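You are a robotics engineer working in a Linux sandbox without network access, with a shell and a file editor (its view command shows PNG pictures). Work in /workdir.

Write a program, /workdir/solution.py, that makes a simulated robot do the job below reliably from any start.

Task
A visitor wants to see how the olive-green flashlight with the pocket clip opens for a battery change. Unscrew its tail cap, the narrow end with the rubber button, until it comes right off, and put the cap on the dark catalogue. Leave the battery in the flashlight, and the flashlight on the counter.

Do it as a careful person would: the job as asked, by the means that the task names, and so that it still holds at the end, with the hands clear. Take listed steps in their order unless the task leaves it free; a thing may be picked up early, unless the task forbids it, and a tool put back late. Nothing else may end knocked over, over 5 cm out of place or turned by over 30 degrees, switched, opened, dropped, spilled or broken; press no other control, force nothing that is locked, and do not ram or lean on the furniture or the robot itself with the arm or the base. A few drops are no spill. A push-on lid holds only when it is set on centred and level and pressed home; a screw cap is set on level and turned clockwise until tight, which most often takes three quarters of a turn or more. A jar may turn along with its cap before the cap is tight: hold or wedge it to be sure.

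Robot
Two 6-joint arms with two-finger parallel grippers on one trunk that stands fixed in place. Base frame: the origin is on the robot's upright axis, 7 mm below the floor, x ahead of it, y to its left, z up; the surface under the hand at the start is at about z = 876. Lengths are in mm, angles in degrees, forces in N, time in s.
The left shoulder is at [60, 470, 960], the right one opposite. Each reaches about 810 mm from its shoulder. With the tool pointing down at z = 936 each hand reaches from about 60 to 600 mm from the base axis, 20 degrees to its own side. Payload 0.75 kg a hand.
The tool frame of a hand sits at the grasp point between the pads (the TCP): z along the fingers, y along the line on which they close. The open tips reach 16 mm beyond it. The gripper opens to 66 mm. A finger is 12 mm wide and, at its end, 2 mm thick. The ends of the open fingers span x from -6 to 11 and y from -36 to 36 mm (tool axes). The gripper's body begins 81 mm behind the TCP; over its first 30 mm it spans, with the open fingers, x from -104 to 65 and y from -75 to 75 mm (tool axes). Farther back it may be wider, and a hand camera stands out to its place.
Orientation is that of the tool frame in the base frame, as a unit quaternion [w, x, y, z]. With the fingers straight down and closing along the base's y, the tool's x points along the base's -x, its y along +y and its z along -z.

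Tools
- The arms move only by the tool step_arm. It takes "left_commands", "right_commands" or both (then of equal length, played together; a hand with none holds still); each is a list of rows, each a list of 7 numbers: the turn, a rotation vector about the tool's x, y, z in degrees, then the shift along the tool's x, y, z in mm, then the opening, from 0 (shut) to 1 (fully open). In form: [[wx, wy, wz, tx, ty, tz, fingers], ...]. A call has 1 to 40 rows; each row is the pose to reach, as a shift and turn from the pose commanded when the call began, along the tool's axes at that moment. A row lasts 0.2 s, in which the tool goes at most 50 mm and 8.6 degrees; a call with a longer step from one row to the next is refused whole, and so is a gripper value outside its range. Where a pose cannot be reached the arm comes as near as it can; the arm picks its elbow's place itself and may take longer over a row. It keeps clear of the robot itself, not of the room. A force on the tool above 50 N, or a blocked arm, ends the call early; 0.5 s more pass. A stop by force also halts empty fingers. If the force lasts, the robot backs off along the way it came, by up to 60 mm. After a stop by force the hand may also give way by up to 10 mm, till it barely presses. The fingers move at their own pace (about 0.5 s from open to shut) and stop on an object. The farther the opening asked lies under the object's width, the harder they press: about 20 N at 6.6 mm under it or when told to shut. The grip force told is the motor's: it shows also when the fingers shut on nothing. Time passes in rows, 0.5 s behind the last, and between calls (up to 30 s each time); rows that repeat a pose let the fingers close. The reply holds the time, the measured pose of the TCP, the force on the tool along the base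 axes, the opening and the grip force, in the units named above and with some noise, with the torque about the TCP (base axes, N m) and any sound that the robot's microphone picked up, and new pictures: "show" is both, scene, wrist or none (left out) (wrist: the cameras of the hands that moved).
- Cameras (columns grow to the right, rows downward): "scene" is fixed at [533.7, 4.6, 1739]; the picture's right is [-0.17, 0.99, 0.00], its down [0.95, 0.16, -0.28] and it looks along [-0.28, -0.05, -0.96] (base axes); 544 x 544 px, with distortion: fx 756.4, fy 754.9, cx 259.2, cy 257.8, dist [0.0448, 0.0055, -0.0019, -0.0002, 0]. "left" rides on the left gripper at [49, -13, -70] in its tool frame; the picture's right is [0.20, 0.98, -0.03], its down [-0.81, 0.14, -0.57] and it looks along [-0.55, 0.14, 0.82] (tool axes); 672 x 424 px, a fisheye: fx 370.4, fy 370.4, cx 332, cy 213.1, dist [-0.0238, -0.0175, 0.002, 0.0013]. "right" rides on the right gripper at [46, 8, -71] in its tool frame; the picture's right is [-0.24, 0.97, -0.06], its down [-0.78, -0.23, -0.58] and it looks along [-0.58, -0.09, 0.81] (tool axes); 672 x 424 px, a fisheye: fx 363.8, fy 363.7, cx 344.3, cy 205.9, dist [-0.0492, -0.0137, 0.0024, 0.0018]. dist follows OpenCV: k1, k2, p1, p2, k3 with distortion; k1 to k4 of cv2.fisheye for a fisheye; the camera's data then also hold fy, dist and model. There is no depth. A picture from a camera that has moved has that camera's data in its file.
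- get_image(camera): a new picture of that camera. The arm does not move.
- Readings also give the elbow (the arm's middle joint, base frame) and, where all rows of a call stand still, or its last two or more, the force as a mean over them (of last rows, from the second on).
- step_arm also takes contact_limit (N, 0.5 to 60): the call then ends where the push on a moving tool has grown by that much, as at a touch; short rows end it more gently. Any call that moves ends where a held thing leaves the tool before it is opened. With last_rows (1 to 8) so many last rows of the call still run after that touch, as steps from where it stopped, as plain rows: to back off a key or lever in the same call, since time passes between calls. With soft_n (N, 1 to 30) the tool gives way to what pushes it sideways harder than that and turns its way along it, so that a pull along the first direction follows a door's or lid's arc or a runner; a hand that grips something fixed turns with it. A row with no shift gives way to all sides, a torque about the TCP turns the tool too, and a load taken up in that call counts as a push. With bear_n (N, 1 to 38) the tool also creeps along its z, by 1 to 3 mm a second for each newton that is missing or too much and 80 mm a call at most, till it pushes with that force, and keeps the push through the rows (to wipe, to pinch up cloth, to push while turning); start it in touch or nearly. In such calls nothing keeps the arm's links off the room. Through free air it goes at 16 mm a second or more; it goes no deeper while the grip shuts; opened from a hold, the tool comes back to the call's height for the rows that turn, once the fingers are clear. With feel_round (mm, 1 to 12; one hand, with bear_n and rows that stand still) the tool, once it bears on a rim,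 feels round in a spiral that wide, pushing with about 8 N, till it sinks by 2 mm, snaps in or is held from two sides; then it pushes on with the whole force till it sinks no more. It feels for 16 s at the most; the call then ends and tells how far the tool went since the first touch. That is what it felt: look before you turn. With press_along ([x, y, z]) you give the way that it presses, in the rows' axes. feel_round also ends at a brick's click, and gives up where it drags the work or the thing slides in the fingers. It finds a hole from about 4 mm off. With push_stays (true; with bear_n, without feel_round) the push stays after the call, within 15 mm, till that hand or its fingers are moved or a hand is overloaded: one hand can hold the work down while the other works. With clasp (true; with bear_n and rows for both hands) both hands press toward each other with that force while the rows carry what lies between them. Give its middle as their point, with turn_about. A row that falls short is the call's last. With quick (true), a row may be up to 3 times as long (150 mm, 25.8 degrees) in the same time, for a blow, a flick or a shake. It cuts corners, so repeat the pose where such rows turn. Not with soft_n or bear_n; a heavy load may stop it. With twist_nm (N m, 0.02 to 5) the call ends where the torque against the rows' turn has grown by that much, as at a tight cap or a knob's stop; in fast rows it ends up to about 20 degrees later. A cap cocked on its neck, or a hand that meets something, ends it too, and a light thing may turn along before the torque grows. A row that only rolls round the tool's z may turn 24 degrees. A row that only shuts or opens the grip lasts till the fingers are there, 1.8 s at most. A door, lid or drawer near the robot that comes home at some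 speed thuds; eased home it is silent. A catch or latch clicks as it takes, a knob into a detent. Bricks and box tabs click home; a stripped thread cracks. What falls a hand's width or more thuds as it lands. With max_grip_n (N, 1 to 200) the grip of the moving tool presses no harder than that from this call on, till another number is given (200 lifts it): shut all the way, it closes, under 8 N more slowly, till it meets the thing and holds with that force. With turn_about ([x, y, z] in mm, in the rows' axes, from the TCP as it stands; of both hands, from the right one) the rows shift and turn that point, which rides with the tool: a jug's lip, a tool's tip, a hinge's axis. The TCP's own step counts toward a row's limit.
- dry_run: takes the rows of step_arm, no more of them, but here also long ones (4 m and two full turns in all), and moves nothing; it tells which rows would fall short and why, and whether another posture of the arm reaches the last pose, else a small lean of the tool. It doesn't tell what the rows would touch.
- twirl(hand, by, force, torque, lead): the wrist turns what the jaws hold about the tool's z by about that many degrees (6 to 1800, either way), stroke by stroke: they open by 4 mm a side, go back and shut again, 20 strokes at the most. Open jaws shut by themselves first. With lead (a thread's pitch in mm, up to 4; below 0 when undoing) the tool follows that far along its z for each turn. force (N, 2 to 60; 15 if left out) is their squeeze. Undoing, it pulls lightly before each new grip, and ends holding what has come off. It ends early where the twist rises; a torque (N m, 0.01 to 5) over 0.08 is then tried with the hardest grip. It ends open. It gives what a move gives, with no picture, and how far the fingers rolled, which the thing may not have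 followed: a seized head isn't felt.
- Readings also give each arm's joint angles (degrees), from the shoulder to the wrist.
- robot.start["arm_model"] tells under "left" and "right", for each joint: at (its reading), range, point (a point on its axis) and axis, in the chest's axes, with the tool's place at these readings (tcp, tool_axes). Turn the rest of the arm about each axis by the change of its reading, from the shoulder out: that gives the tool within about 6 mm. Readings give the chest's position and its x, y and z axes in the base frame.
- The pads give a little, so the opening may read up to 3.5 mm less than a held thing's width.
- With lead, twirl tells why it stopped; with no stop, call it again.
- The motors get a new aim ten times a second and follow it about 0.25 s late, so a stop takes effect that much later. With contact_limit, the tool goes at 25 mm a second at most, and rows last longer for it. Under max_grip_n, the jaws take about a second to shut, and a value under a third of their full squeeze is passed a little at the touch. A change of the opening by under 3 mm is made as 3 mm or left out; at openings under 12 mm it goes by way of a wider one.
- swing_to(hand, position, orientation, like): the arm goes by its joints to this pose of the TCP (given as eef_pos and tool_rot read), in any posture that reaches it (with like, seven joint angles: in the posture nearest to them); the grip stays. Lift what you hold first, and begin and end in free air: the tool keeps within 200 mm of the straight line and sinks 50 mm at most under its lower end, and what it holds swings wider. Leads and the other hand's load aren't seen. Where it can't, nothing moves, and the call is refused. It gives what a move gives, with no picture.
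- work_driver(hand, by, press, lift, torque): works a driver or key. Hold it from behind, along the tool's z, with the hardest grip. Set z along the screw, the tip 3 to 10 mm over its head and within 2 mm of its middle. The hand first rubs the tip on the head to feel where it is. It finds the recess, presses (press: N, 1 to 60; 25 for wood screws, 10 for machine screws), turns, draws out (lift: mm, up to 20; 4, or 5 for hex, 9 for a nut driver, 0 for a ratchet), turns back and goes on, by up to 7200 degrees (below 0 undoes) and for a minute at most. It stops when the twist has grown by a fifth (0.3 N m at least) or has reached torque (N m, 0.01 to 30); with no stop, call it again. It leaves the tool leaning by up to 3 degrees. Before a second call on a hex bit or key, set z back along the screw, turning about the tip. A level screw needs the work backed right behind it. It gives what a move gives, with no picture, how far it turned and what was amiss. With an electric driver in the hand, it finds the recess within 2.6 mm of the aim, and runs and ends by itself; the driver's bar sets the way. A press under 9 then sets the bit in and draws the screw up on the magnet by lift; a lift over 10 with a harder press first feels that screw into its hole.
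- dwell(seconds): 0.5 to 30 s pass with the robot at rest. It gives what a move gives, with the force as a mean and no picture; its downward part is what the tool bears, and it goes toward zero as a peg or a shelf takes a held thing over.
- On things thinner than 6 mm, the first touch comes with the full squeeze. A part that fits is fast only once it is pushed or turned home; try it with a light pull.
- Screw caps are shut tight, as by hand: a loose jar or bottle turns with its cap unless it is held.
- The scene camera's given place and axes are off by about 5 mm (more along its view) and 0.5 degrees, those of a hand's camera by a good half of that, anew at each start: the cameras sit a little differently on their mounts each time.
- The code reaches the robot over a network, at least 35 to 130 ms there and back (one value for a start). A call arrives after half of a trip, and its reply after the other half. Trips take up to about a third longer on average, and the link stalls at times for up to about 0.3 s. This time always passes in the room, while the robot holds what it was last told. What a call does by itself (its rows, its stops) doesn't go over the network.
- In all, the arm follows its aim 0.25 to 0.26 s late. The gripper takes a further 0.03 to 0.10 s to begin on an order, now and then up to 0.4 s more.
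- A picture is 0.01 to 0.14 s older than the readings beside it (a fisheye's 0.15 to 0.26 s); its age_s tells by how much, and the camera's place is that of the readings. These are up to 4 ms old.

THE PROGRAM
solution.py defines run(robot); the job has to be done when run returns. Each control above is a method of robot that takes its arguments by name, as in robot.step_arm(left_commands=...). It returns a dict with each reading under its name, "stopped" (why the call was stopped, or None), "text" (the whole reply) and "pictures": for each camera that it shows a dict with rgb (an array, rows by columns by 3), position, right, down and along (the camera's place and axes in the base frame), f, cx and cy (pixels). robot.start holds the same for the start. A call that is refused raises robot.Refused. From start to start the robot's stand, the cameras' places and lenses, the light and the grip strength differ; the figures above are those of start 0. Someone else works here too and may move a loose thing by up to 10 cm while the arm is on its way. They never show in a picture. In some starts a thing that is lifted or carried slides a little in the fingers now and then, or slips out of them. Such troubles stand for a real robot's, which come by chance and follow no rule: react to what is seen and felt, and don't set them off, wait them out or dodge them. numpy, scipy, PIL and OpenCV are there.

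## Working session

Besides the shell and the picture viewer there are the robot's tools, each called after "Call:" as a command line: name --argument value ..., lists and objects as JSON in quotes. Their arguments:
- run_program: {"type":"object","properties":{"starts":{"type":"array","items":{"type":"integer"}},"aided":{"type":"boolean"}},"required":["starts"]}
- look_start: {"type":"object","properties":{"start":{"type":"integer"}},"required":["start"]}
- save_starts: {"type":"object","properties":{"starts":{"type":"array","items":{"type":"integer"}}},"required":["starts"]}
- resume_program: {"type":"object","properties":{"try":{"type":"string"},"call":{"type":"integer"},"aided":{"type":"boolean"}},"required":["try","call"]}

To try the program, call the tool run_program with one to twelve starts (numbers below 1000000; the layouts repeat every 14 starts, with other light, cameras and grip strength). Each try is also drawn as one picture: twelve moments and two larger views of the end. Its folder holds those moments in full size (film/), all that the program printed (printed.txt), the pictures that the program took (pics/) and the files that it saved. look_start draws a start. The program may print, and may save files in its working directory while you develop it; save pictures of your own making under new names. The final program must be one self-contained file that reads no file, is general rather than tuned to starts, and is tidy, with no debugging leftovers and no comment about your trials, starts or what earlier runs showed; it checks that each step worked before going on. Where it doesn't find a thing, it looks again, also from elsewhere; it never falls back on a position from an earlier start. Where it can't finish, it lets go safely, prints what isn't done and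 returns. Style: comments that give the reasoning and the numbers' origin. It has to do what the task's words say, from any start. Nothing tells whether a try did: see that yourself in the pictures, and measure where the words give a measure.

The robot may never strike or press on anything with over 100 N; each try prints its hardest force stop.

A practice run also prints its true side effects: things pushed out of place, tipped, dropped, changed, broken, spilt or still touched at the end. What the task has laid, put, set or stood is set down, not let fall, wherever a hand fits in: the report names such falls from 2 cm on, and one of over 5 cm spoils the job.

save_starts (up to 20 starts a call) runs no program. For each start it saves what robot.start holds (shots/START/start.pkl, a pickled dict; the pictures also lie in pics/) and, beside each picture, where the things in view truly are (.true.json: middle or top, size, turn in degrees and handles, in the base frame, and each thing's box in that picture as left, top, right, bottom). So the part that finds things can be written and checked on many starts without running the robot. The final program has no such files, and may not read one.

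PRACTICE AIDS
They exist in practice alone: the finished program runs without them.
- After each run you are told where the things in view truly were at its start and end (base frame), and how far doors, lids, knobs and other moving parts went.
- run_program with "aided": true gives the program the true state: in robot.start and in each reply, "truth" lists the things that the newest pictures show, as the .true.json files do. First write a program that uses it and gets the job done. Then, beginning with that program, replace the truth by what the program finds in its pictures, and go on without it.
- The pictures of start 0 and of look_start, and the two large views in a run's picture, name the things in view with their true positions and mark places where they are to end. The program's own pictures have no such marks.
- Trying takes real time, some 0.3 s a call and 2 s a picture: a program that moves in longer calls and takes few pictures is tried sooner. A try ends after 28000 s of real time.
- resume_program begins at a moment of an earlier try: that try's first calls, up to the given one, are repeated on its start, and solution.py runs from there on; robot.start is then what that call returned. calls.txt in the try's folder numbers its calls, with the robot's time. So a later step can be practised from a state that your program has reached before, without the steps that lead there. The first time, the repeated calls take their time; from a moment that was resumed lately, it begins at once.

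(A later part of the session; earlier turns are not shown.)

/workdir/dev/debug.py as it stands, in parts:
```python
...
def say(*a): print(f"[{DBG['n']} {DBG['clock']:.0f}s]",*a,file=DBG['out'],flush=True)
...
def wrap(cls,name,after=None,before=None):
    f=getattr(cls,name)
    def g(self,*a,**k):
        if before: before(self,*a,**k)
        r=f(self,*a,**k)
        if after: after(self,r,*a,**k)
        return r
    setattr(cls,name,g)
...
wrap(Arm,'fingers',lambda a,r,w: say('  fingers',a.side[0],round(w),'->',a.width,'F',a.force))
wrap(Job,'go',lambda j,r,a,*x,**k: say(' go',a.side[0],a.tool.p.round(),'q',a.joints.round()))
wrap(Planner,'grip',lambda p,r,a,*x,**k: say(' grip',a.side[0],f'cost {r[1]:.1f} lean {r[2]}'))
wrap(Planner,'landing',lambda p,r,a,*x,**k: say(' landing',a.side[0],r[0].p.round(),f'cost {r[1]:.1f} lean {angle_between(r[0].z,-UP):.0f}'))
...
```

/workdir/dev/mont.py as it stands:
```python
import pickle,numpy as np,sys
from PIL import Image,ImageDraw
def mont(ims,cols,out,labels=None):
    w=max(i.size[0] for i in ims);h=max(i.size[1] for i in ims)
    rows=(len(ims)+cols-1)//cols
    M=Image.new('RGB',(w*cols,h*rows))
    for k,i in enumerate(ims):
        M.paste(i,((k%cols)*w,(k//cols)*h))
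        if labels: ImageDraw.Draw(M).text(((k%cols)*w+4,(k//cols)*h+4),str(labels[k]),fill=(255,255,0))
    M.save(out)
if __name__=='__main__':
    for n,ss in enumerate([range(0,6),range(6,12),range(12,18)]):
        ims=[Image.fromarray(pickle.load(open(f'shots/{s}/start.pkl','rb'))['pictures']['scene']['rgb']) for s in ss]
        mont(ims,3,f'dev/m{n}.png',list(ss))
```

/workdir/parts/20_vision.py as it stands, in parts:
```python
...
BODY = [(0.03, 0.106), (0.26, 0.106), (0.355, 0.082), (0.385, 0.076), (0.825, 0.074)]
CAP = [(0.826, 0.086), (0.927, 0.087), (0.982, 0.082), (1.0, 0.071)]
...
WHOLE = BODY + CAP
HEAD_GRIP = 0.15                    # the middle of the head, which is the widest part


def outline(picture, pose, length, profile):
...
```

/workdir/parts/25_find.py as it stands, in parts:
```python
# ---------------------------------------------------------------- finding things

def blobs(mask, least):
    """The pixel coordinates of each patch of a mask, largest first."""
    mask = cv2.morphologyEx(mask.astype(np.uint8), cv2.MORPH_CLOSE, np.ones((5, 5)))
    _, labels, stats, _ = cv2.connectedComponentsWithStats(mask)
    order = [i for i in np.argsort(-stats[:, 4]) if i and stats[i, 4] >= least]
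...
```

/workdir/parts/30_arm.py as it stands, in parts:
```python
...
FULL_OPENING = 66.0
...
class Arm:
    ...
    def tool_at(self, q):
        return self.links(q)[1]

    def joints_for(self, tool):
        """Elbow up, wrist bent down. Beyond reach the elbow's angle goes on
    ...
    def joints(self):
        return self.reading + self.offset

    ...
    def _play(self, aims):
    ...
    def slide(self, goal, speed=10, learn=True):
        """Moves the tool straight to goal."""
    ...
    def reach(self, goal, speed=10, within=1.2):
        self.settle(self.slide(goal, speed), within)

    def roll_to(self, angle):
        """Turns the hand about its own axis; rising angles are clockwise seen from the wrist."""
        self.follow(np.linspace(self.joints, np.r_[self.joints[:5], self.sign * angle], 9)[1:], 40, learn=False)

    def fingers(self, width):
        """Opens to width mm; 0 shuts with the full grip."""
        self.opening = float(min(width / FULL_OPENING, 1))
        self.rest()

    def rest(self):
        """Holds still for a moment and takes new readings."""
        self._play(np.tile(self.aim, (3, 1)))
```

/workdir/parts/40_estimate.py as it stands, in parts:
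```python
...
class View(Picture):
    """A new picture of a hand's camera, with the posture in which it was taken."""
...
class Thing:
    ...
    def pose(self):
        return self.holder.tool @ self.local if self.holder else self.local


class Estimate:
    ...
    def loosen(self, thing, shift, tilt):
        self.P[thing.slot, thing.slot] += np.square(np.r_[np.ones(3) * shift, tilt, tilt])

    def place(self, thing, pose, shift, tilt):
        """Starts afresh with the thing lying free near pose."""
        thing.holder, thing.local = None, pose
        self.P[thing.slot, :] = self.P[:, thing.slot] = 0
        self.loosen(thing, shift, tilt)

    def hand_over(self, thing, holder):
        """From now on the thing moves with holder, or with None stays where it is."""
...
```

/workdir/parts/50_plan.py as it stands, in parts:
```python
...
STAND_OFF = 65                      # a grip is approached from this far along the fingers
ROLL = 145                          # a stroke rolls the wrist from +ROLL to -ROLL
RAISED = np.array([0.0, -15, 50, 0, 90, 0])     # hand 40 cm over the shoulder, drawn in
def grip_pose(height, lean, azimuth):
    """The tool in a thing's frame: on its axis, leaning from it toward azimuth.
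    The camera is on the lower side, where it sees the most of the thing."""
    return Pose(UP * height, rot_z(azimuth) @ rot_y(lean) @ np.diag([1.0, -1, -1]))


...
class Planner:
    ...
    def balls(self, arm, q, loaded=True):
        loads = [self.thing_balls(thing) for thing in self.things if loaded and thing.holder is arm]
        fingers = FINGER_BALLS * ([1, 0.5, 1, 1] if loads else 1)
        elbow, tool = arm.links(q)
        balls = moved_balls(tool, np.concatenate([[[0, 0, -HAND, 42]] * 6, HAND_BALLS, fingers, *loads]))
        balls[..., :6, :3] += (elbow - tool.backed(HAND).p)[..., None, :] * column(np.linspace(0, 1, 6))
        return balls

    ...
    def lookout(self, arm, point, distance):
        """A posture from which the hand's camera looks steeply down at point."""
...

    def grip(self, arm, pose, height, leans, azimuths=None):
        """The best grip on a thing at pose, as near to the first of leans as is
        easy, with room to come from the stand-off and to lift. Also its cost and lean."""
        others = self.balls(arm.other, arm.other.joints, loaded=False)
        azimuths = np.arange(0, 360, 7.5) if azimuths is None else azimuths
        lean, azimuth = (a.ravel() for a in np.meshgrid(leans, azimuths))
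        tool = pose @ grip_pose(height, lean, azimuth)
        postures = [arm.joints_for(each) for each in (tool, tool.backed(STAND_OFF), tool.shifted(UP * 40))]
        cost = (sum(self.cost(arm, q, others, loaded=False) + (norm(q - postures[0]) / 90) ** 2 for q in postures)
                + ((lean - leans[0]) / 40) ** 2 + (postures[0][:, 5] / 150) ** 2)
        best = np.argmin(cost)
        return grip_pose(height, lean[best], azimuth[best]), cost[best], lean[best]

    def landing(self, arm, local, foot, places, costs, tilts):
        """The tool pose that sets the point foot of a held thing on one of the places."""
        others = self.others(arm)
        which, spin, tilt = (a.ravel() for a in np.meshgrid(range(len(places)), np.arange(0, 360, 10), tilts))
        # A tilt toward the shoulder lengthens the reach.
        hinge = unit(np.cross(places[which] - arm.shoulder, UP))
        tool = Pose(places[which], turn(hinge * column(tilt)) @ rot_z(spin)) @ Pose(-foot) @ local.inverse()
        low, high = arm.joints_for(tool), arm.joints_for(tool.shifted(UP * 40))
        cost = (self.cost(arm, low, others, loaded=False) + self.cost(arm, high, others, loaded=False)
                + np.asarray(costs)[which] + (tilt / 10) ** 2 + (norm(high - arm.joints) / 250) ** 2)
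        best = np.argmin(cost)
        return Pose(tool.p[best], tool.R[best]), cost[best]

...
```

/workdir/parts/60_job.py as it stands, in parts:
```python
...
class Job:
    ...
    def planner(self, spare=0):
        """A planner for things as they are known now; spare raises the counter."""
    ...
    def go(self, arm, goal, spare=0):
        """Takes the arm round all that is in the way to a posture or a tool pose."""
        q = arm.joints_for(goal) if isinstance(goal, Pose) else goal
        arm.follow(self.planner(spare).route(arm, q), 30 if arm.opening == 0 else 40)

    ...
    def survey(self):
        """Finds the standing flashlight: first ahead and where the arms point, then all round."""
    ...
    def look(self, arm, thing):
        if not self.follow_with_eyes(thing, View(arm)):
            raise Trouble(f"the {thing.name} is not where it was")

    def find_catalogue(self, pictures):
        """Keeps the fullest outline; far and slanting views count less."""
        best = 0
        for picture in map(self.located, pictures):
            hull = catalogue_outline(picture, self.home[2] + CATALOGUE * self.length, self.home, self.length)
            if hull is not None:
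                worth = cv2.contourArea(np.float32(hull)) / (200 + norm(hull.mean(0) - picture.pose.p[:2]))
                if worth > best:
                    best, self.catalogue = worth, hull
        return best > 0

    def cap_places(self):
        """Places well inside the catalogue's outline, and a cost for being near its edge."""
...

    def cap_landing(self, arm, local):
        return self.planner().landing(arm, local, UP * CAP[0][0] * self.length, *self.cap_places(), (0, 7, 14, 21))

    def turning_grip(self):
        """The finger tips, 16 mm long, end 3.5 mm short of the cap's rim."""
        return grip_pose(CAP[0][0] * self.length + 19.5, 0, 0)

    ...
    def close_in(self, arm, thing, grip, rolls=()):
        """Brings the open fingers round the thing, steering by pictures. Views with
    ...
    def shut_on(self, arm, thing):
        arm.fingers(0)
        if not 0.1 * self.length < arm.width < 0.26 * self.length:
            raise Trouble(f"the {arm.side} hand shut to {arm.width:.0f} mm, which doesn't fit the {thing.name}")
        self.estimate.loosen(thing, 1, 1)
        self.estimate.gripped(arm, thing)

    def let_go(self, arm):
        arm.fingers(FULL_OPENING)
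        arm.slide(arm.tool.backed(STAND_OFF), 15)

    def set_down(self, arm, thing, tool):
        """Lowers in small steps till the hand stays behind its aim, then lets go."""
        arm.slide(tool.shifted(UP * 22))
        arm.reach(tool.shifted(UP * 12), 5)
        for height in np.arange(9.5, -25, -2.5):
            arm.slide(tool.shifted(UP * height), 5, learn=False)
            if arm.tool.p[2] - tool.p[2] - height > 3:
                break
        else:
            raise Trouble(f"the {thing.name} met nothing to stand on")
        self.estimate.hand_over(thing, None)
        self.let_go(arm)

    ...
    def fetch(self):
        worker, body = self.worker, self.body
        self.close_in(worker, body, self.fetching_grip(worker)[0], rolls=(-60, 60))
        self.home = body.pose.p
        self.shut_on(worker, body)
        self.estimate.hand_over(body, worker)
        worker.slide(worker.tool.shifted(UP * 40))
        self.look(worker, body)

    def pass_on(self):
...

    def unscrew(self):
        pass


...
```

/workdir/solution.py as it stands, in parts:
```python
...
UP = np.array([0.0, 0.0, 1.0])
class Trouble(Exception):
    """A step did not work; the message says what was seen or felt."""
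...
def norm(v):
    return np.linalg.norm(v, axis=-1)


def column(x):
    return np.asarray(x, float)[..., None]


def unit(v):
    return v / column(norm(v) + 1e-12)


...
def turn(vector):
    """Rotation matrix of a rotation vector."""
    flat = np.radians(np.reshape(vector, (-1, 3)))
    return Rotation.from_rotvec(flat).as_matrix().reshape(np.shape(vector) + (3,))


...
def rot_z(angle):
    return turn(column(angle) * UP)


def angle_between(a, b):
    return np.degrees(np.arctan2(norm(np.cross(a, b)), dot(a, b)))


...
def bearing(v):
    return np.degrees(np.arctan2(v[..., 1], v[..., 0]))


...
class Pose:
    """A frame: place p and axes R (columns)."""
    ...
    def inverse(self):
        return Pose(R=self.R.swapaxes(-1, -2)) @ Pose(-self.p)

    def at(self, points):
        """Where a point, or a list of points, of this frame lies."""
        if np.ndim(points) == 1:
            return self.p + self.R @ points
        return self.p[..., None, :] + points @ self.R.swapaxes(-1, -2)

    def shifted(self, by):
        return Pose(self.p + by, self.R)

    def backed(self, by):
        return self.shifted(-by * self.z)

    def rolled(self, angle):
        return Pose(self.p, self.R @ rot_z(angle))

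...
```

```bash
cd /workdir && cat dev/ol.py dev/show.py dev/sights.py dev/v.py && ls runs/021_start0 && cat runs/021_start0/dbg.txt | cut -c1-220 | head -120
```

```text
exec(open('/workdir/dev/v.py').read())
L=pickle.load(open(sys.argv[1]+'/log.pkl','rb'))
ims=[];lab=[]
for i in map(int,sys.argv[2:]):
    (cam,c),=L[i][1]['pictures'].items();p=Picture(c)
    for im in ((255*(c['rgb']/255.)**0.55).astype(np.uint8),np.dstack([np.clip(p.yellow*500+64,0,255),p.olive*255,np.clip(p.green*500+128,0,255)]).astype(np.uint8)):
        im=Image.fromarray(im);im.thumbnail((560,354));ims.append(im);lab.append(f'{i} {cam}')
mont(ims,2,'dev/m0.png',lab)
import sys; sys.path.insert(0,'dev')
from mont import *
L=pickle.load(open(sys.argv[1]+'/log.pkl','rb'))
sel=[int(x) for x in sys.argv[2:]] or range(len(L))
ims=[];lab=[]
for i in sel:
    tag,d=L[i][:2]
    for cam,c in d['pictures'].items():
        im=Image.fromarray((255*(c['rgb']/255.)**0.7).astype(np.uint8));im.thumbnail((560,354))
        ims.append(im);lab.append(f'{i} {cam} {tag}')
mont(ims,3 if len(ims)>4 else 2,'dev/m0.png',lab)
import sys; sys.path.insert(0,'dev')
from mont import *
import cv2
L=pickle.load(open(sys.argv[1]+'/log.pkl','rb'));S=pickle.load(open(sys.argv[1]+'/sights.pkl','rb'))
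sel=[int(x) for x in sys.argv[2:]] or range(len(S))
ims=[];lab=[];size=200 if len(sel)>12 else 330
for i in sel:
    k,px,ok,sup=S[i];(cam,c),=L[k][1]['pictures'].items()
    im=(255*(c['rgb']/255.)**0.55).astype(np.uint8)
    if not len(px): px=np.array([[0,0],[671,423.]])
    m=(px.min(0)+px.max(0))/2;h=(px.max(0)-px.min(0)).max()/2+25;z=size/(2*h)
    im=cv2.warpAffine(im,np.array([[z,0,-(m[0]-h)*z],[0,z,-(m[1]-h)*z]]),(size,size))
    for u in (px-m+h)*z: cv2.circle(im,tuple(int(round(x)) for x in u),1 if size>200 else 0,(255,0,0),-1)
    ims.append(Image.fromarray(im));lab.append(f'{i} p{k} {cam[0]} {ok} {sup:.2f}')
mont(ims,7 if len(sel)>12 else min(4,len(ims)),'dev/m0.png',lab)
import sys,glob,pickle,json,time; sys.path.insert(0,'/workdir/dev')
from mont import mont,Image
for _f in sorted(glob.glob('/workdir/parts/[1-8]*.py')): exec(compile(open(_f).read(),_f,'exec'))
np.set_printoptions(precision=1,suppress=True,linewidth=170)
def truth(d,name):
    for t in d['truth']:
        if t['name']==name: return t
def draw(pic,pose,L,profile=None,crop=True,size=260,olive=False):
    profile=profile or WHOLE
    im=(255*(pic.rgb/255.)**0.55).astype(np.uint8)
    if olive: im=np.dstack([(pic.olive*255).astype(np.uint8)]*3)
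    pts,n=outline(pic,pose,L,profile);px=pic.project(pose.at(pts))
    if crop and len(px):
        c=(px.min(0)+px.max(0))/2;h=(px.max(0)-px.min(0)).max()/2+14;k=size/(2*h)
        im=cv2.warpAffine(im,np.array([[k,0,-(c[0]-h)*k],[0,k,-(c[1]-h)*k]]),(size,size));px=(px-c+h)*k
    im=im.copy()
    for u in px: cv2.circle(im,tuple(int(round(x)) for x in u),1,(255,0,0),-1)
    return Image.fromarray(im)
calls.txt
dbg.txt
film
film.png
log.pkl
pics
printed.txt
sights.pkl
solution.py
[2 2s] SURVEY
[21 34s] CONFIRM
[21 34s]  landing l [ 384. -187.  890.] cost 200.8 lean 21
[21 34s]  grip l cost 1.3 lean 40
[21 34s]  landing r [ 429. -221.  891.] cost 1.5 lean 0
[21 34s]  grip r cost 0.4 lean 25
[22 40s]  go r [ 375.  -82. 1131.] q [ 53.   8.  73.  -7.  67. 126.]
[23 40s]   see#0 r fla ok 0.76/0.83 inn [ 4.4 -1.3 -4.6 -1.5 -0.1] L 134.2 tilt 0 err [11.3  0.  -8.5] 0
[24 43s]  go r [ 425.  -54. 1058.] q [ 53.  22.  65. -14.  67. 116.]
[25 43s]   see#1 r fla ok 0.89/0.83 inn [-0.9 -0.1  2.5 -0.5 -0.2] L 134.0 tilt 0 err [ 9.7  1.1 -6.8] 0
[25 43s] FETCH
[25 43s]  grip r cost 0.4 lean 25
[26 47s]  go r [ 479.  -62. 1050.] q [44. 31. 51.  1. 74. -1.]
[28 50s]   see#2 r fla ok 0.87/0.86 inn [-9.4  3.9  4.4  0.5 -0.9] L 132.7 tilt 0 err [ 2.3  0.7 -1.6] 0
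[30 54s]   see#3 r fla ok 0.86/0.83 inn [ 0.1  0.1  0.4  0.2 -0.2] L 132.7 tilt 0 err [ 2.5  0.5 -2. ] 0
[32 57s]   see#4 r fla ok 0.76/0.80 inn [ 0.3 -0.1  0.5  0.1 -0.7] L 132.8 tilt 0 err [ 2.4  0.3 -2.2] 0
[33 59s]   settle r [-0.5  0.1 -1.2] q [45. 33. 53. -0. 69. -0.]
[34 59s]   see#5 r fla ok 0.69/0.80 inn [ 0.6  0.1 -0.2  0.3 -0.4] L 132.8 tilt 0 err [ 2.5  0.  -2.5] 0
[36 62s]   settle r [-0.   0.1 -1.2] q [44. 36. 52.  0. 67. -1.]
[37 64s]   fingers r 0 -> 22.0 F [-7.  -6.9 -0. ]
[39 66s]   see#6 r fla ok 0.61/0.83 inn [-0.2 -0.1  1.5 -0.2 -0.1] L 132.6 tilt 0 err [ 2.6 -0.5 -1.9] 0
[39 66s] PASS_ON
[39 66s]  landing r [ 414. -213.  900.] cost 1.2 lean 0
[39 66s]  meeting [ 419.  -75. 1001.] tilt 22 lean 84
[40 71s]  go r [ 394. -111. 1107.] q [ 35.   7.  82.  33.  66. -83.]
[41 71s]   see#7 r fla ok 0.68/0.80 inn [ 0.1  0.   0.2  0.3 -0.5] L 132.6 tilt 21 err [ 2.3  0.3 -1.6] 22
[42 78s]  go l [ 431.  -32. 1034.] q [ 38.  42.  52.  62.  71. -92.]
[44 80s]   see#8 l fla ok 0.58/0.62 inn [-3.1 -0.8 -1.2 -0.2 -1.1] L 132.7 tilt 22 err [ 2.   1.7 -1.1] 22
[46 83s]   settle l [-0.5 -0.8 -0.6] q [ 40.  45.  48.  62.  69. -90.]
[47 83s]   see#9 l fla ok 0.48/0.52 inn [ 0.  -0.3  1.  -0.  -0.3] L 132.6 tilt 22 err [ 2.1  1.6 -0.7] 22
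[49 87s]   settle l [ 1.5 -0.5  0. ] q [ 43.  49.  43.  62.  67. -87.]
[50 88s]   fingers l 0 -> 24.2 F [-0.4  0.7 -1. ]
[51 90s]   fingers r 66 -> 65.8 F [15.6 11.7  6.7]
[53 92s]   see#10 r fla ok 0.47/0.58 inn [-0.8 -0.7  0.6  0.5 -0.1] L 132.7 tilt 22 err [ 2.2  0.2 -1.1] 22
[54 99s]  go r [ 377. -135. 1175.] q [ 45.  10.  58.   3.  91. 145.]
[56 105s]   see#11 r fla ok 0.88/0.89 inn [-0.3 -0.1 -1.4 -0.5  0.5] L 132.5 tilt 21 err [ 1.8 -0.1 -1. ] 22
[58 109s]   see#12 r fla ok 0.88/0.87 inn [ 0.1  1.3 -0.3 -0.2 -0.2] L 132.6 tilt 22 err [ 2.   0.2 -1. ] 22
[60 114s]   see#13 r fla ok 0.86/1.02 inn [ 0.5  0.2  0.8 -0.4 -0.4] L 132.6 tilt 22 err [ 2.2  0.5 -1. ] 22
[61 116s]   settle r [-0.2 -0.7 -1.5] q [ 46.  11.  64.   2.  84. 145.]
[62 116s]   see#14 r fla ok 0.92/0.98 inn [ 0.4 -0.3 -0.  -0.1 -0.1] L 132.6 tilt 22 err [ 2.3  0.5 -0.9] 22
[63 118s]   settle r [-0.4  0.6  0.7] q [ 46.  12.  67.   2.  79. 145.]
[64 118s] start rel [  0.2   0.7 129.8] F [2.5 1.7 8.3] [ 0.5 -0.7  0.6] w 65.8 24.0 gap 65.0 [([407.0, -93.0, 1044.0], 49.0, 22), ([392.0, -113.0, 1104.0], 49.0, 22)]
[65 120s]   fingers r 0 -> 22.0 F [3.1 1.6 9. ]
[66 120s] shut rel [  0.    0.3 129.5] F [3.1 1.6 9. ] [ 1.1 -0.1 -0.1] w 22.0 24.0 gap 65.9 [([407.0, -93.0, 1043.0], 49.0, 22), ([392.0, -113.0, 1104.0], 49.0, 22)]
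[68 128s] turned rel [  0.4   0.1 130. ] F [-11.3 -12.5  -4.1] [ 4.5 -3.5  0.5] w 22.0 24.0 gap 65.9 [([407.0, -93.0, 1041.0], 49.0, 23), ([392.0, -113.0, 1102.0], -23.0, 23)]
[70 130s] pull4 rel [  0.1   0.5 130.1] F [ 0.3  0.2 -3.7] [ 3.6 -2.7  0.2] w 22.0 24.0 gap 65.9 [([406.0, -93.0, 1042.0], 49.0, 22), ([391.0, -113.0, 1103.0], -22.0, 22)]
[72 132s] pull8 rel [  0.2   0.6 130.1] F [-2.8  0.6 -8.1] [-5.1  3.3 -0.5] w 22.0 24.0 gap 65.6 [([405.0, -95.0, 1043.0], 48.0, 22), ([390.0, -114.0, 1104.0], -22.0, 22)]
[74 134s] pull12 rel [ -0.1   0.5 129.8] F [ -3.3   1.1 -10.2] [-6.3  2.7  0.6] w 22.0 24.0 gap 66.6 [([404.0, -96.0, 1044.0], 48.0, 22), ([389.0, -115.0, 1106.0], -22.0, 22)]
[76 136s] back rel [  0.1   0.4 130.1] F [13.1 16.4 11.4] [-1.5  0.5 -2.8] w 22.0 24.0 gap 66.2 [([406.0, -94.0, 1044.0], 49.0, 22), ([391.0, -115.0, 1105.0], -23.0, 22)]
[77 138s]   fingers r 44 -> 44.0 F [ 9.8 11.3  5.5]
[79 146s]   see#15 r fla ok 0.83/0.92 inn [-1.3 -0.5  1.3 -0.2 -0.5] L 132.2 tilt 22 err [2.5 0.1 0.3] 22
[83 151s]   settle r [ 0.1 -0.5  0.8] q [ 46.  11.  69.   3.  79. 145.]
[84 153s]   fingers r 0 -> 22.0 F [-11.3 -13.3  -6.3]
[85 153s] shut rel [ -0.3  -0.2 130. ] F [-11.3 -13.3  -6.3] [-1.7  0.7 -2.8] w 22.0 24.0 gap 66.2 [([406.0, -94.0, 1044.0], 49.0, 22), ([391.0, -115.0, 1105.0], -23.0, 22)]
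[87 161s] turned rel [ -0.1  -0.3 130.5] F [-10.6 -12.1  -2.6] [-2.6  1.6 -3.5] w 22.0 24.0 gap 67.1 [([407.0, -94.0, 1043.0], 49.0, 22), ([391.0, -114.0, 1105.0], -89.0, 22)]
[89 163s] pull4 rel [ -0.    0.2 130.7] F [12.4 12.7  4.4] [-1.9  1.5 -1.9] w 22.0 24.0 gap 65.9 [([405.0, -95.0, 1045.0], 48.0, 22), ([390.0, -115.0, 1106.0], -89.0, 22)]
[91 164s] pull8 rel [  0.1   0.4 130.8] F [ -1.3   1.6 -13.9] [-2.   0.2 -2.2] w 22.0 24.0 gap 66.9 [([404.0, -96.0, 1045.0], 48.0, 22), ([389.0, -116.0, 1107.0], -89.0, 22)]
[93 166s] pull12 rel [ -0.4   0.2 130.9] F [ -6.9  -4.1 -20. ] [-2.3 -1.2 -0.7] w 22.0 24.0 gap 67.6 [([402.0, -97.0, 1048.0], 48.0, 21), ([388.0, -117.0, 1111.0], -89.0, 21)]
[95 169s] back rel [ -0.6  -0.2 130.9] F [ 1.4  2.  11.5] [-0.2  0.8 -2.2] w 22.0 24.0 gap 66.2 [([407.0, -93.0, 1045.0], 49.0, 23), ([392.0, -114.0, 1106.0], -89.0, 22)]
[96 170s]   fingers r 44 -> 44.0 F [-0.3  0.3  5.9]
[98 179s]   see#16 r fla ok 0.86/0.93 inn [ 0.1 -0.8  1.6 -0.  -0.5] L 132.0 tilt 22 err [1.7 0.4 0.5] 23
[101 183s]   settle r [0.5 0.1 0.6] q [ 46.  11.  68.   2.  79. 145.]
[102 184s]   fingers r 0 -> 22.0 F [13.4 13.2  8. ]
[103 184s] shut rel [ -1.    0.2 129.8] F [13.4 13.2  8. ] [-1.1  0.9 -2.1] w 22.0 24.0 gap 65.9 [([406.0, -94.0, 1045.0], 49.0, 23), ([391.0, -114.0, 1106.0], -89.0, 23)]
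[105 193s] turned rel [ -0.7   0.9 130.9] F [8.5 8.6 2.2] [-1.4  0.9 -1.5] w 22.0 24.0 gap 68.1 [([405.0, -95.0, 1044.0], 49.0, 23), ([390.0, -116.0, 1107.0], -162.0, 21)]
[107 194s] pull4 rel [ -1.4   1.3 134.2] F [ -2.6  -1.8 -10.5] [-0.6  0.5 -2.1] w 22.0 24.0 gap 70.7 [([405.0, -95.0, 1044.0], 49.0, 23), ([388.0, -117.0, 1109.0], -162.0, 21)]
[109 196s] pull8 rel [ -0.7   1.  137.9] F [ -1.1  -2.1 -10.5] [-1.1  0.7 -1.9] w 22.0 24.0 gap 74.9 [([405.0, -95.0, 1044.0], 48.0, 23), ([387.0, -118.0, 1113.0], -162.0, 21)]
[111 198s] pull12 rel [ -2.2   1.8 142. ] F [ 2.3  2.4 -7.4] [-1.6  1.  -2.5] w 22.0 24.0 gap 78.8 [([405.0, -95.0, 1044.0], 48.0, 23), ([385.0, -120.0, 1116.0], -162.0, 20)]
[113 200s] off rel [ -1.5   1.9 159.4] F [-1.3  0.7 -9.8] [-1.1 -0.3 -1. ] w 22.0 24.0 gap 96.9 [([405.0, -95.0, 1044.0], 48.0, 23), ([381.0, -125.0, 1133.0], -162.0, 20)]
[116 202s] off rel [ -0.5  -0.4 200.4] F [ 0.   2.3 -9.7] [-1.1 -0.6 -1.2] w 22.0 24.0 gap 137.1 [([405.0, -95.0, 1044.0], 48.0, 23), ([375.0, -137.0, 1171.0], -163.0, 21)]
[117 202s] real 298 cpu 11
```

```bash
cd /workdir && python3 dev/ol.py runs/021_start0 -3 -1
```

```text
(no output)
```

View /workdir/dev/m0.png

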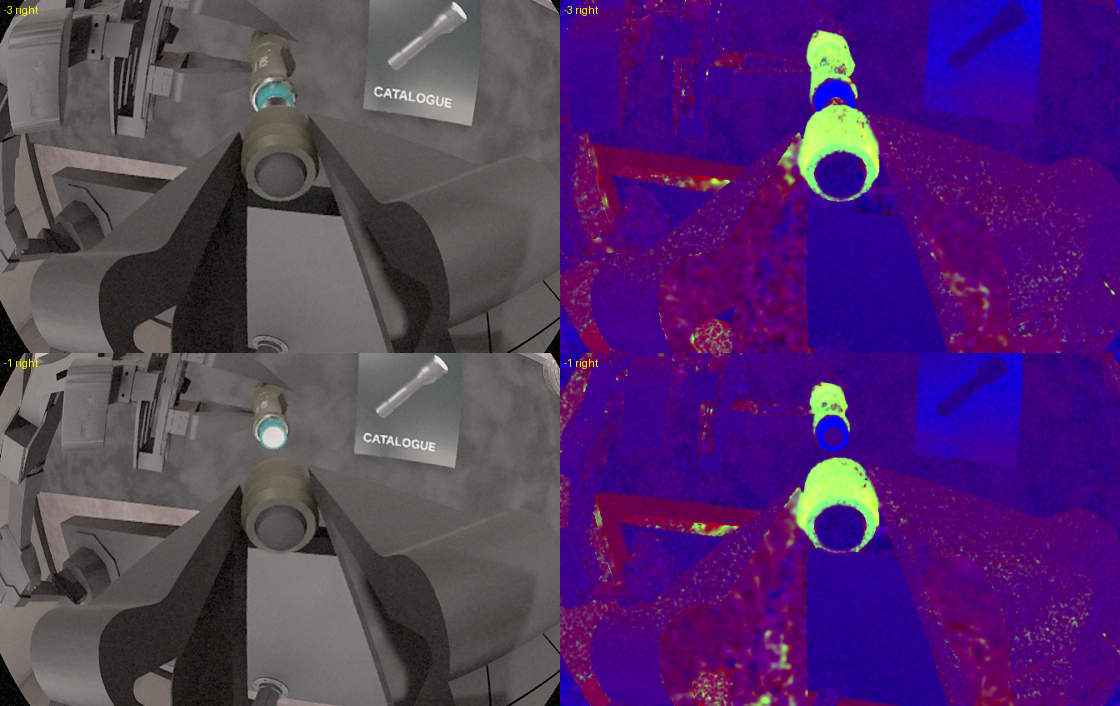

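View /workdir/runs/021_start0/film.png

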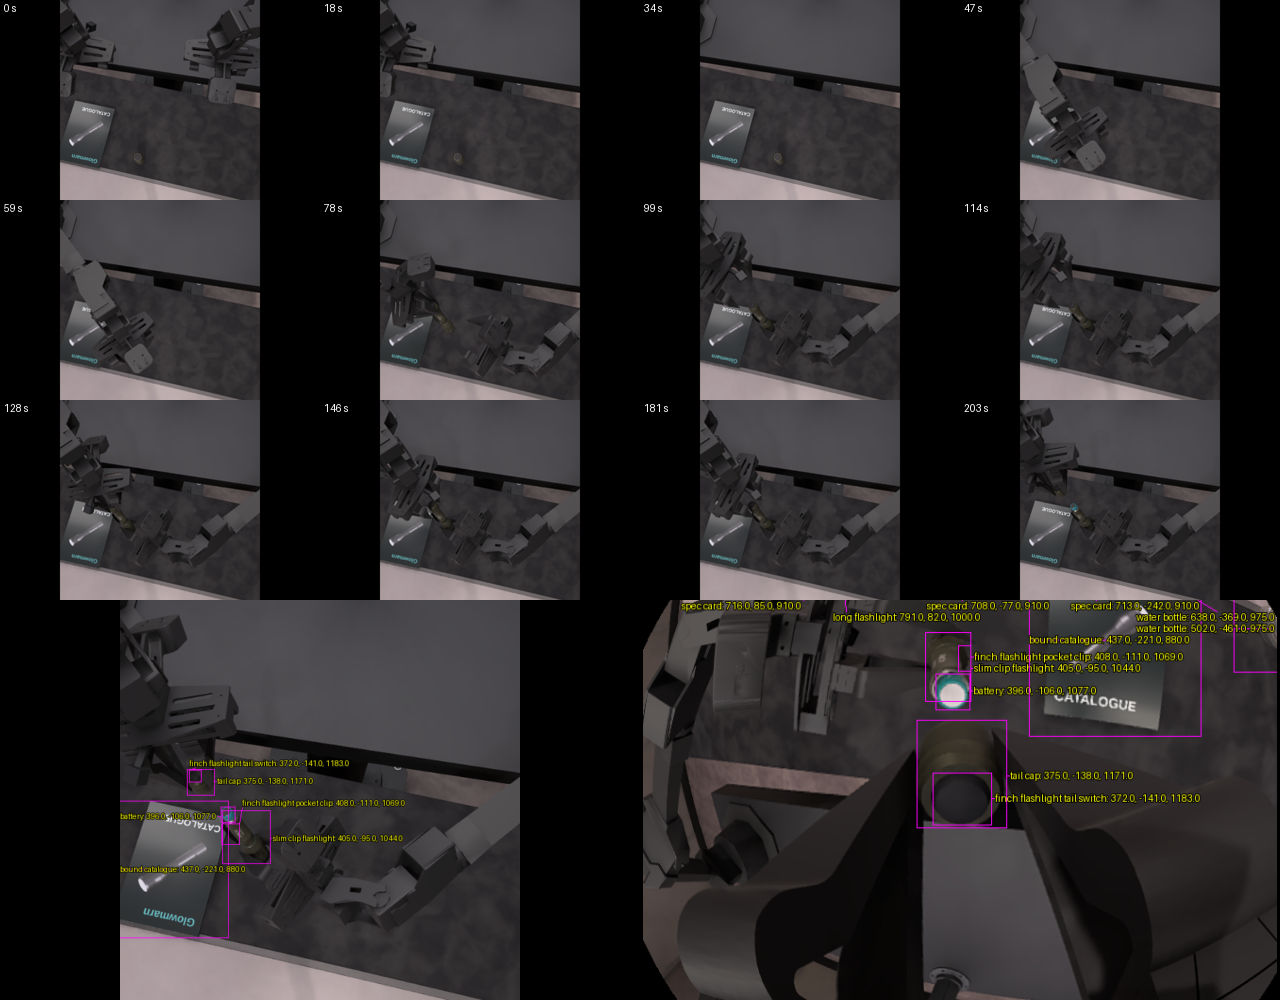

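```bash
cd /workdir && python3 - <<'E'
import pickle,numpy as np
from PIL import Image
L=pickle.load(open('runs/021_start0/log.pkl','rb'))
for t in L[-1][1]['truth']: print(t)
print([ (i,l[0],list(l[1]['pictures'])) for i,l in enumerate(L)][-6:])
c=L[-3][1]['pictures']['right']['rgb'];d=L[-1][1]['pictures']['right']['rgb']
g=lambda x:(255*(x/255.)**0.6).astype(np.uint8)
im=np.hstack([g(c[20:180,250:410]),g(d[10:170,250:410])])
Image.fromarray(im).resize((1280,640),Image.BICUBIC).save('dev/m0.png')
E
```

```text
{'name': 'slim clip flashlight', 'centre': [405.0, -95.0, 1044.0], 'size': [28.0, 28.0, 107.0], 'yaw': 48.0, 'tilt': 23, 'foot_top_z': [989.0, 1099.0]}
{'name': 'finch flashlight tail switch', 'centre': [372.0, -141.0, 1183.0], 'handles': [[372.0, -142.0, 1185.0]], 'moves': 'slides', 'axis': [0.22, 0.28, -0.93], 'now': -0.0, 'shut_open': [0.0, 2.0]}
{'name': 'tail cap', 'centre': [375.0, -138.0, 1171.0], 'size': [23.0, 23.0, 22.0], 'yaw': -163.0, 'tilt': 21, 'foot_top_z': [1155.0, 1188.0]}
{'name': 'finch flashlight pocket clip', 'centre': [408.0, -111.0, 1069.0], 'moves': 'turns', 'axis': [-0.61, -0.69, -0.39], 'pivot': [402.0, -118.0, 1090.0], 'now': -0.0, 'shut_open': [0.0, 6.0]}
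{'name': 'battery', 'centre': [396.0, -106.0, 1077.0], 'size': [15.0, 15.0, 60.0], 'yaw': 55.0, 'tilt': 156, 'foot_top_z': [1046.0, 1108.0]}
{'name': 'bound catalogue', 'centre': [437.0, -221.0, 880.0], 'size': [132.0, 188.0, 9.0], 'yaw': -93.0, 'tilt': 0, 'foot_top_z': [876.0, 884.0]}
{'name': 'spec card', 'centre': [708.0, -77.0, 910.0], 'size': [69.0, 44.0, 1.0], 'yaw': -91.0, 'tilt': 50, 'foot_top_z': [893.0, 927.0]}
{'name': 'spec card', 'centre': [713.0, -242.0, 910.0], 'size': [69.0, 44.0, 1.0], 'yaw': -90.0, 'tilt': 50, 'foot_top_z': [893.0, 927.0]}
{'name': 'lid', 'centre': [502.0, -461.0, 1071.0], 'size': [29.0, 29.0, 12.0], 'yaw': -103.0, 'tilt': 0, 'foot_top_z': [1065.0, 1077.0]}
{'name': 'spec card', 'centre': [716.0, 85.0, 910.0], 'size': [69.0, 44.0, 1.0], 'yaw': -92.0, 'tilt': 50, 'foot_top_z': [893.0, 927.0]}
{'name': 'lid', 'centre': [638.0, -369.0, 1071.0], 'size': [29.0, 29.0, 12.0], 'yaw': -58.0, 'tilt': 0, 'foot_top_z': [1065.0, 1077.0]}
{'name': 'water bottle', 'centre': [638.0, -369.0, 975.0], 'size': [59.0, 59.0, 198.0], 'yaw': -58.0, 'tilt': 0, 'foot_top_z': [876.0, 1074.0]}
{'name': 'water bottle', 'centre': [502.0, -461.0, 975.0], 'size': [59.0, 59.0, 198.0], 'yaw': -103.0, 'tilt': 0, 'foot_top_z': [876.0, 1074.0]}
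{'name': 'long flashlight', 'centre': [791.0, 82.0, 1000.0], 'size': [35.0, 35.0, 175.0], 'yaw': -92.0, 'tilt': 18, 'foot_top_z': [912.0, 1089.0]}
{'name': 'spec card', 'centre': [717.0, -398.0, 910.0], 'size': [69.0, 44.0, 1.0], 'yaw': -89.0, 'tilt': 50, 'foot_top_z': [893.0, 927.0]}
[(42, '109', ['left']), (43, '111', ['left']), (44, '113', ['left']), (45, '114', ['right']), (46, '116', ['left']), (47, '117', ['right'])]
```

View /workdir/dev/m0.png

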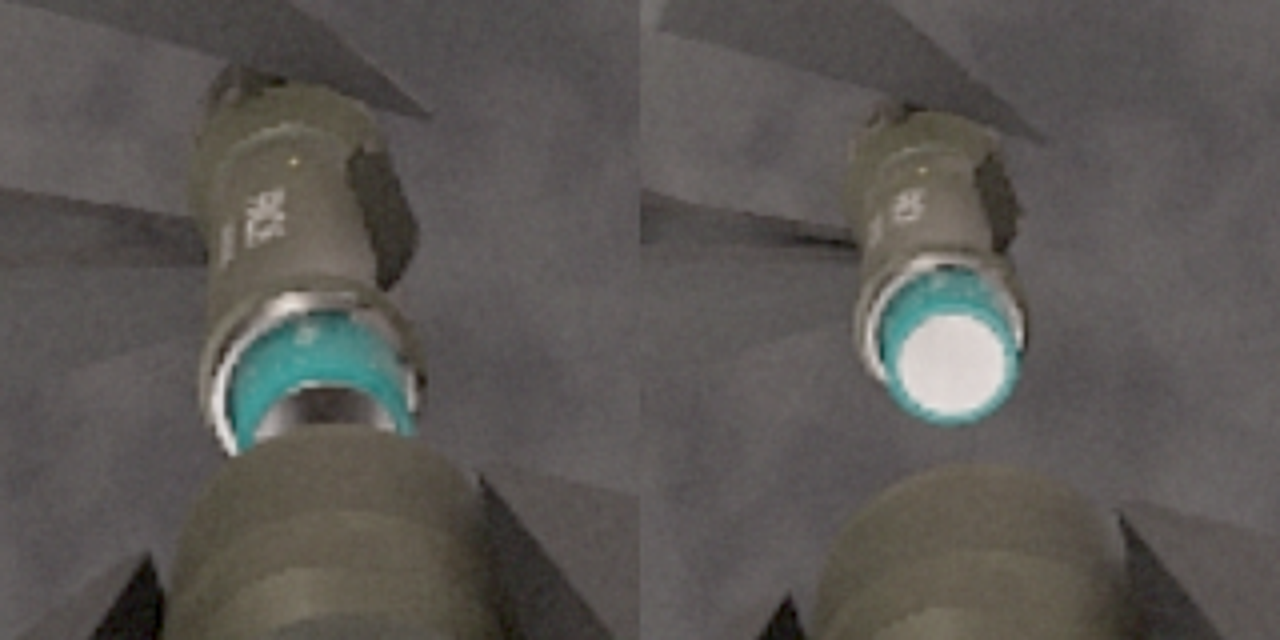

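```bash
cd /workdir
python3 - <<'E'
import re
def sub(f,a,b):
    s=open(f).read(); assert s.count(a)==1,(f,a,s.count(a)); open(f,'w').write(s.replace(a,b))
sub('parts/25_find.py','''# ---------------------------------------------------------------- finding things

''','''# ---------------------------------------------------------------- finding things

CATALOGUE_THICKNESS = 0.064         # in flashlight lengths, about 9 mm; the touch tells the rest


''')
sub('parts/30_arm.py','''    def rest(self):''','''    def relax(self):
        """Takes away any push, so that the hand doesn't jump when it lets go."""
        self._play(np.linspace(self.aim, self.reading - self.lag.mean(0), 4)[1:])

    def rest(self):''')
sub('parts/40_estimate.py','''    def place(self, thing, pose, shift, tilt):
        """Starts afresh with the thing lying free near pose."""
        thing.holder, thing.local = None, pose''','''    def place(self, thing, local, shift, tilt, holder=None):
        """Starts afresh with the thing near this pose."""
        thing.holder, thing.local = holder, local''')
sub('parts/50_plan.py','''    def landing(self, arm, local, foot, places, costs, tilts):
        """The tool pose that sets the point foot of a held thing on one of the places."""
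        others = self.others(arm)
        which, spin, tilt = (a.ravel() for a in np.meshgrid(range(len(places)), np.arange(0, 360, 10), tilts))
        # A tilt toward the shoulder lengthens the reach.
        hinge = unit(np.cross(places[which] - arm.shoulder, UP))
        tool = Pose(places[which], turn(hinge * column(tilt)) @ rot_z(spin)) @ Pose(-foot) @ local.inverse()
        low, high = arm.joints_for(tool), arm.joints_for(tool.shifted(UP * 40))
        cost = (self.cost(arm, low, others, loaded=False) + self.cost(arm, high, others, loaded=False)
                + np.asarray(costs)[which] + (tilt / 10) ** 2 + (norm(high - arm.joints) / 250) ** 2)
''','''    def landing(self, arm, foot, places, costs, tilts, spin_cost=0):
        """The tool pose that sets foot, a frame in the tool's, on one of the places, and its cost."""
        others = self.others(arm)
        which, spin, tilt = (a.ravel() for a in np.meshgrid(range(len(places)), np.arange(-180, 180, 10), tilts))
        # A tilt toward the shoulder lengthens the reach. The fingers must still open sideways.
        hinge = unit(np.cross(places[which] - arm.shoulder, UP))
        tool = Pose(places[which], turn(hinge * column(tilt)) @ rot_z(spin)) @ foot.inverse()
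        low, high = arm.joints_for(tool), arm.joints_for(tool.shifted(UP * LIFT))
        cost = (self.cost(arm, low, others, loaded=False) + self.cost(arm, high, others, loaded=False)
                + np.asarray(costs)[which] + (tilt / 10) ** 2 + (tool.R[:, 2, 1] / 0.1) ** 2
                + spin_cost * (spin / 90) ** 2 + (norm(high - arm.joints) / 250) ** 2)
''')
sub('parts/50_plan.py','tool.backed(STAND_OFF), tool.shifted(UP * 40))]','tool.backed(STAND_OFF), tool.shifted(UP * LIFT))]')
sub('parts/50_plan.py','ROLL = 145 ','LIFT = 40                           # things rise and sink straight by this much\nROLL = 145 ')
sub('parts/50_plan.py','''    def grip(self, arm, pose, height, leans, azimuths=None):
        """The best grip on a thing at pose, as near to the first of leans as is
        easy, with room to come from the stand-off and to lift. Also its cost and lean."""
        others = self.balls(arm.other, arm.other.joints, loaded=False)
        azimuths = np.arange(0, 360, 7.5) if azimuths is None else azimuths
        lean, azimuth = (a.ravel() for a in np.meshgrid(leans, azimuths))
''','''    def grip(self, arm, pose, height, leans, like=None):
        """The best grip on a thing at pose, and its cost: as near to the first of leans (and
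        to the grip like) as is easy, with room to come from the stand-off and to lift."""
        others = self.balls(arm.other, arm.other.joints, loaded=False)
        lean, azimuth = (a.ravel() for a in np.meshgrid(leans, np.arange(0, 360, 7.5)))
''')
sub('parts/50_plan.py','''        best = np.argmin(cost)
        return grip_pose(height, lean[best], azimuth[best]), cost[best], lean[best]''','''        if like:
            cost += (angle_between(tool.R[..., 1], (pose @ like).R[:, 1]) / 30) ** 2 / 4
        best = np.argmin(cost)
        return grip_pose(height, lean[best], azimuth[best]), cost[best]''')
s=open('parts/60_job.py').read()
s=s.replace('CATALOGUE * self.length','CATALOGUE_THICKNESS * self.length')
s=s[:s.index('    def unscrew(self):')]
s=s.replace('''    def cap_landing(self, arm, local):
        return self.planner().landing(arm, local, UP * CAP[0][0] * self.length, *self.cap_places(), (0, 7, 14, 21))
''','''    def cap_landing(self, arm, local):
        """The cap is as wide as it is high, so from 30 degrees it still rocks onto its rim."""
        foot = local @ Pose(UP * CAP[0][0] * self.length)
        return self.planner().landing(arm, foot, *self.cap_places(), np.arange(0, 31, 6))
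''')
s=s.replace('''    def let_go(self, arm):
        arm.fingers(FULL_OPENING)
''','''    def let_go(self, arm):
        arm.relax()
        arm.fingers(FULL_OPENING)
''')
s=s.replace('''        for height in np.arange(9.5, -25, -2.5):
            arm.slide(tool.shifted(UP * height), 5, learn=False)
            if arm.tool.p[2] - tool.p[2] - height > 3:
                break
''','''        for height in np.arange(9.5, -25, -2.5):
            arm.creep(UP * -2.5)
            if arm.tool.p[2] - tool.p[2] - height > 6:
                break
''')
s=s.replace('''        self.home = body.pose.p
        self.shut_on(worker, body)
        self.estimate.hand_over(body, worker)
        worker.slide(worker.tool.shifted(UP * 40))
''','''        self.home = body.pose.p
        self.standing_grip = self.planner().grip(worker, Pose(self.home), TUBE_GRIP * self.length, np.arange(0, 71, 5))[0]
        self.shut_on(worker, body)
        self.estimate.hand_over(body, worker)
        worker.slide(worker.tool.shifted(UP * LIFT))
''')
s+='''    def cap_gives(self):
        """Pulls by 9 mm. A free cap follows; one on its thread follows by under 1 mm."""
        worker, start = self.worker, self.worker.tool

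        def height():
            return self.body.pose.inverse().at(worker.tool.p)[2]

        before = height()
        worker.slide(start.backed(9), 5, learn=False)
        if height() - before > 4:
            return True
        worker.slide(start, 5, learn=False)
        return False

    def unscrew(self):
        worker, body, cap = self.worker, self.body, self.cap
        grip = self.turning_grip()
        grip = grip.rolled(ROLL - worker.sign * worker.joints_for(body.pose @ grip)[5])
        self.close_in(worker, body, grip, rolls=(-240, -120))
        for _ in range(9):
            self.shut_on(worker, body)
            in_hand = worker.tool.inverse() @ body.pose
            worker.roll_to(-ROLL)
            if self.cap_gives():
                break
            worker.relax()
            worker.fingers(44)
            worker.roll_to(ROLL)
            self.look(worker, body)
            worker.reach(body.pose @ grip)
        else:
            raise Trouble("the cap is still on after seven turns")
        worker.slide(worker.tool.backed(20), 5)
        worker.slide(worker.tool.backed(45))
        body.profile = BODY
        self.estimate.place(cap, in_hand, 1.5, 2, holder=worker)
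        view = View(worker)
        self.estimate.look(body, view)
        self.estimate.look(cap, view)

    def lay_cap(self):
        cap, arm = self.cap, self.cap.holder
        self.go(arm, self.planner().lookout(arm, np.r_[self.catalogue.mean(0), self.home[2]], 270))
        view = View(arm)
        self.find_catalogue([view])
        self.estimate.look(cap, view)
        tool = self.cap_landing(arm, cap.local)[0]
        self.go(arm, tool.shifted(UP * LIFT))
        self.estimate.look(cap, View(arm))
        self.set_down(arm, cap, tool)
        self.estimate.loosen(cap, 2, 5)
        self.estimate.look(cap, View(arm))

    def take_back(self):
        worker, helper, body = self.worker, self.worker.other, self.body
        lean = angle_between(self.standing_grip.z, -UP)
        grip = self.planner().grip(worker, body.pose, TUBE_GRIP * self.length, [lean], self.standing_grip)[0]
        self.close_in(worker, body, grip)
        self.shut_on(worker, body)
        self.estimate.hand_over(body, worker)
        self.let_go(helper)
        self.estimate.loosen(body, 1, 1)
        self.estimate.look(body, View(helper))
        self.estimate.look(body, View(worker))
        self.park(helper)

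    def park(self, arm):
        self.go(arm, np.r_[np.clip(arm.joints[0], -30, 20), RAISED[1:]])

    def stand(self):
        body, arm = self.body, self.body.holder
        tool = self.planner().landing(arm, body.local, self.home[None], [0], [0], spin_cost=2)[0]
        place = tool @ body.local
        self.go(arm, tool.shifted(UP * LIFT))
        self.estimate.look(body, View(arm))
        self.set_down(arm, body, place @ body.local.inverse())
        self.estimate.loosen(body, 2, 2)
        self.look(arm, body)
        self.park(arm)


'''
open('parts/60_job.py','w').write(s)
sub('parts/20_vision.py','''HEAD_GRIP = 0.15                    # the middle of the head, which is the widest part
''','''HEAD_GRIP = 0.15                    # the middle of the head, which is the widest part
TUBE_GRIP = 0.76                    # just under the neck; the battery above it is thinner
''')
sub('parts/30_arm.py','''    def roll_to(self, angle):''','''    def creep(self, step):
        """Moves the command on by step, wherever the tool has got to."""
        self._play(np.linspace(self.aim, self.joints_for(self.tool_at(self.aim).shifted(step)), 3)[1:])

    def roll_to(self, angle):''')
sub('dev/debug.py',"f'cost {r[1]:.1f} lean {r[2]}'","f'cost {r[1]:.1f} lean {angle_between(r[0].z,-UP):.0f} az {bearing(r[0].R[:,1]):.0f}'")
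sub('dev/debug.py',"wrap(Job,'go'","wrap(Arm,'creep',lambda a,r,s: say('  creep',a.tool.p,a.force,a.width))\nwrap(Job,'go'")
E
cat > dev/e10.py <<'E'
def run(robot):
    j=Job(robot);j.survey();j.fetch();j.pass_on();j.unscrew();j.lay_cap();j.take_back();j.stand()
E
cat parts/[1-6]*.py dev/e10.py dev/debug.py > solution.py && python3 -c "import ast;ast.parse(open('/workdir/solution.py').read())"; nproc
```

```text
2
```

```bash
cd /workdir && cat > dev/sub.py <<'E'
def sub(f,a,b):
    f='/workdir/'+f
    s=open(f).read(); assert s.count(a)==1,(f,a,s.count(a)); open(f,'w').write(s.replace(a,b))
def between(f,a,b,new):
    "replace from marker a up to (not including) marker b"
    f='/workdir/'+f
    s=open(f).read(); assert s.count(a)==1,(f,a,s.count(a)); i=s.index(a); k=s.index(b,i+1) if b else len(s); open(f,'w').write(s[:i]+new+s[k:])
E
python3 - <<'E'
exec(open('/workdir/dev/sub.py').read())
between('parts/60_job.py','        arm.slide(tool.shifted(UP * 22))','        else:','''        arm.reach(tool.shifted(UP * 24), within=2.5)
        arm.slide(tool.shifted(UP * 12), 5)
        heights = [np.inf] * 2 + [arm.tool.p[2]]
        for _ in range(16):
            arm.creep(UP * -2.5)
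            heights.append(arm.tool.p[2])
            if heights[-4] - heights[-1] < 2.5:
                break
''')
E
cat parts/[1-6]*.py dev/e10.py dev/debug.py > solution.py
```

```text
(no output)
```

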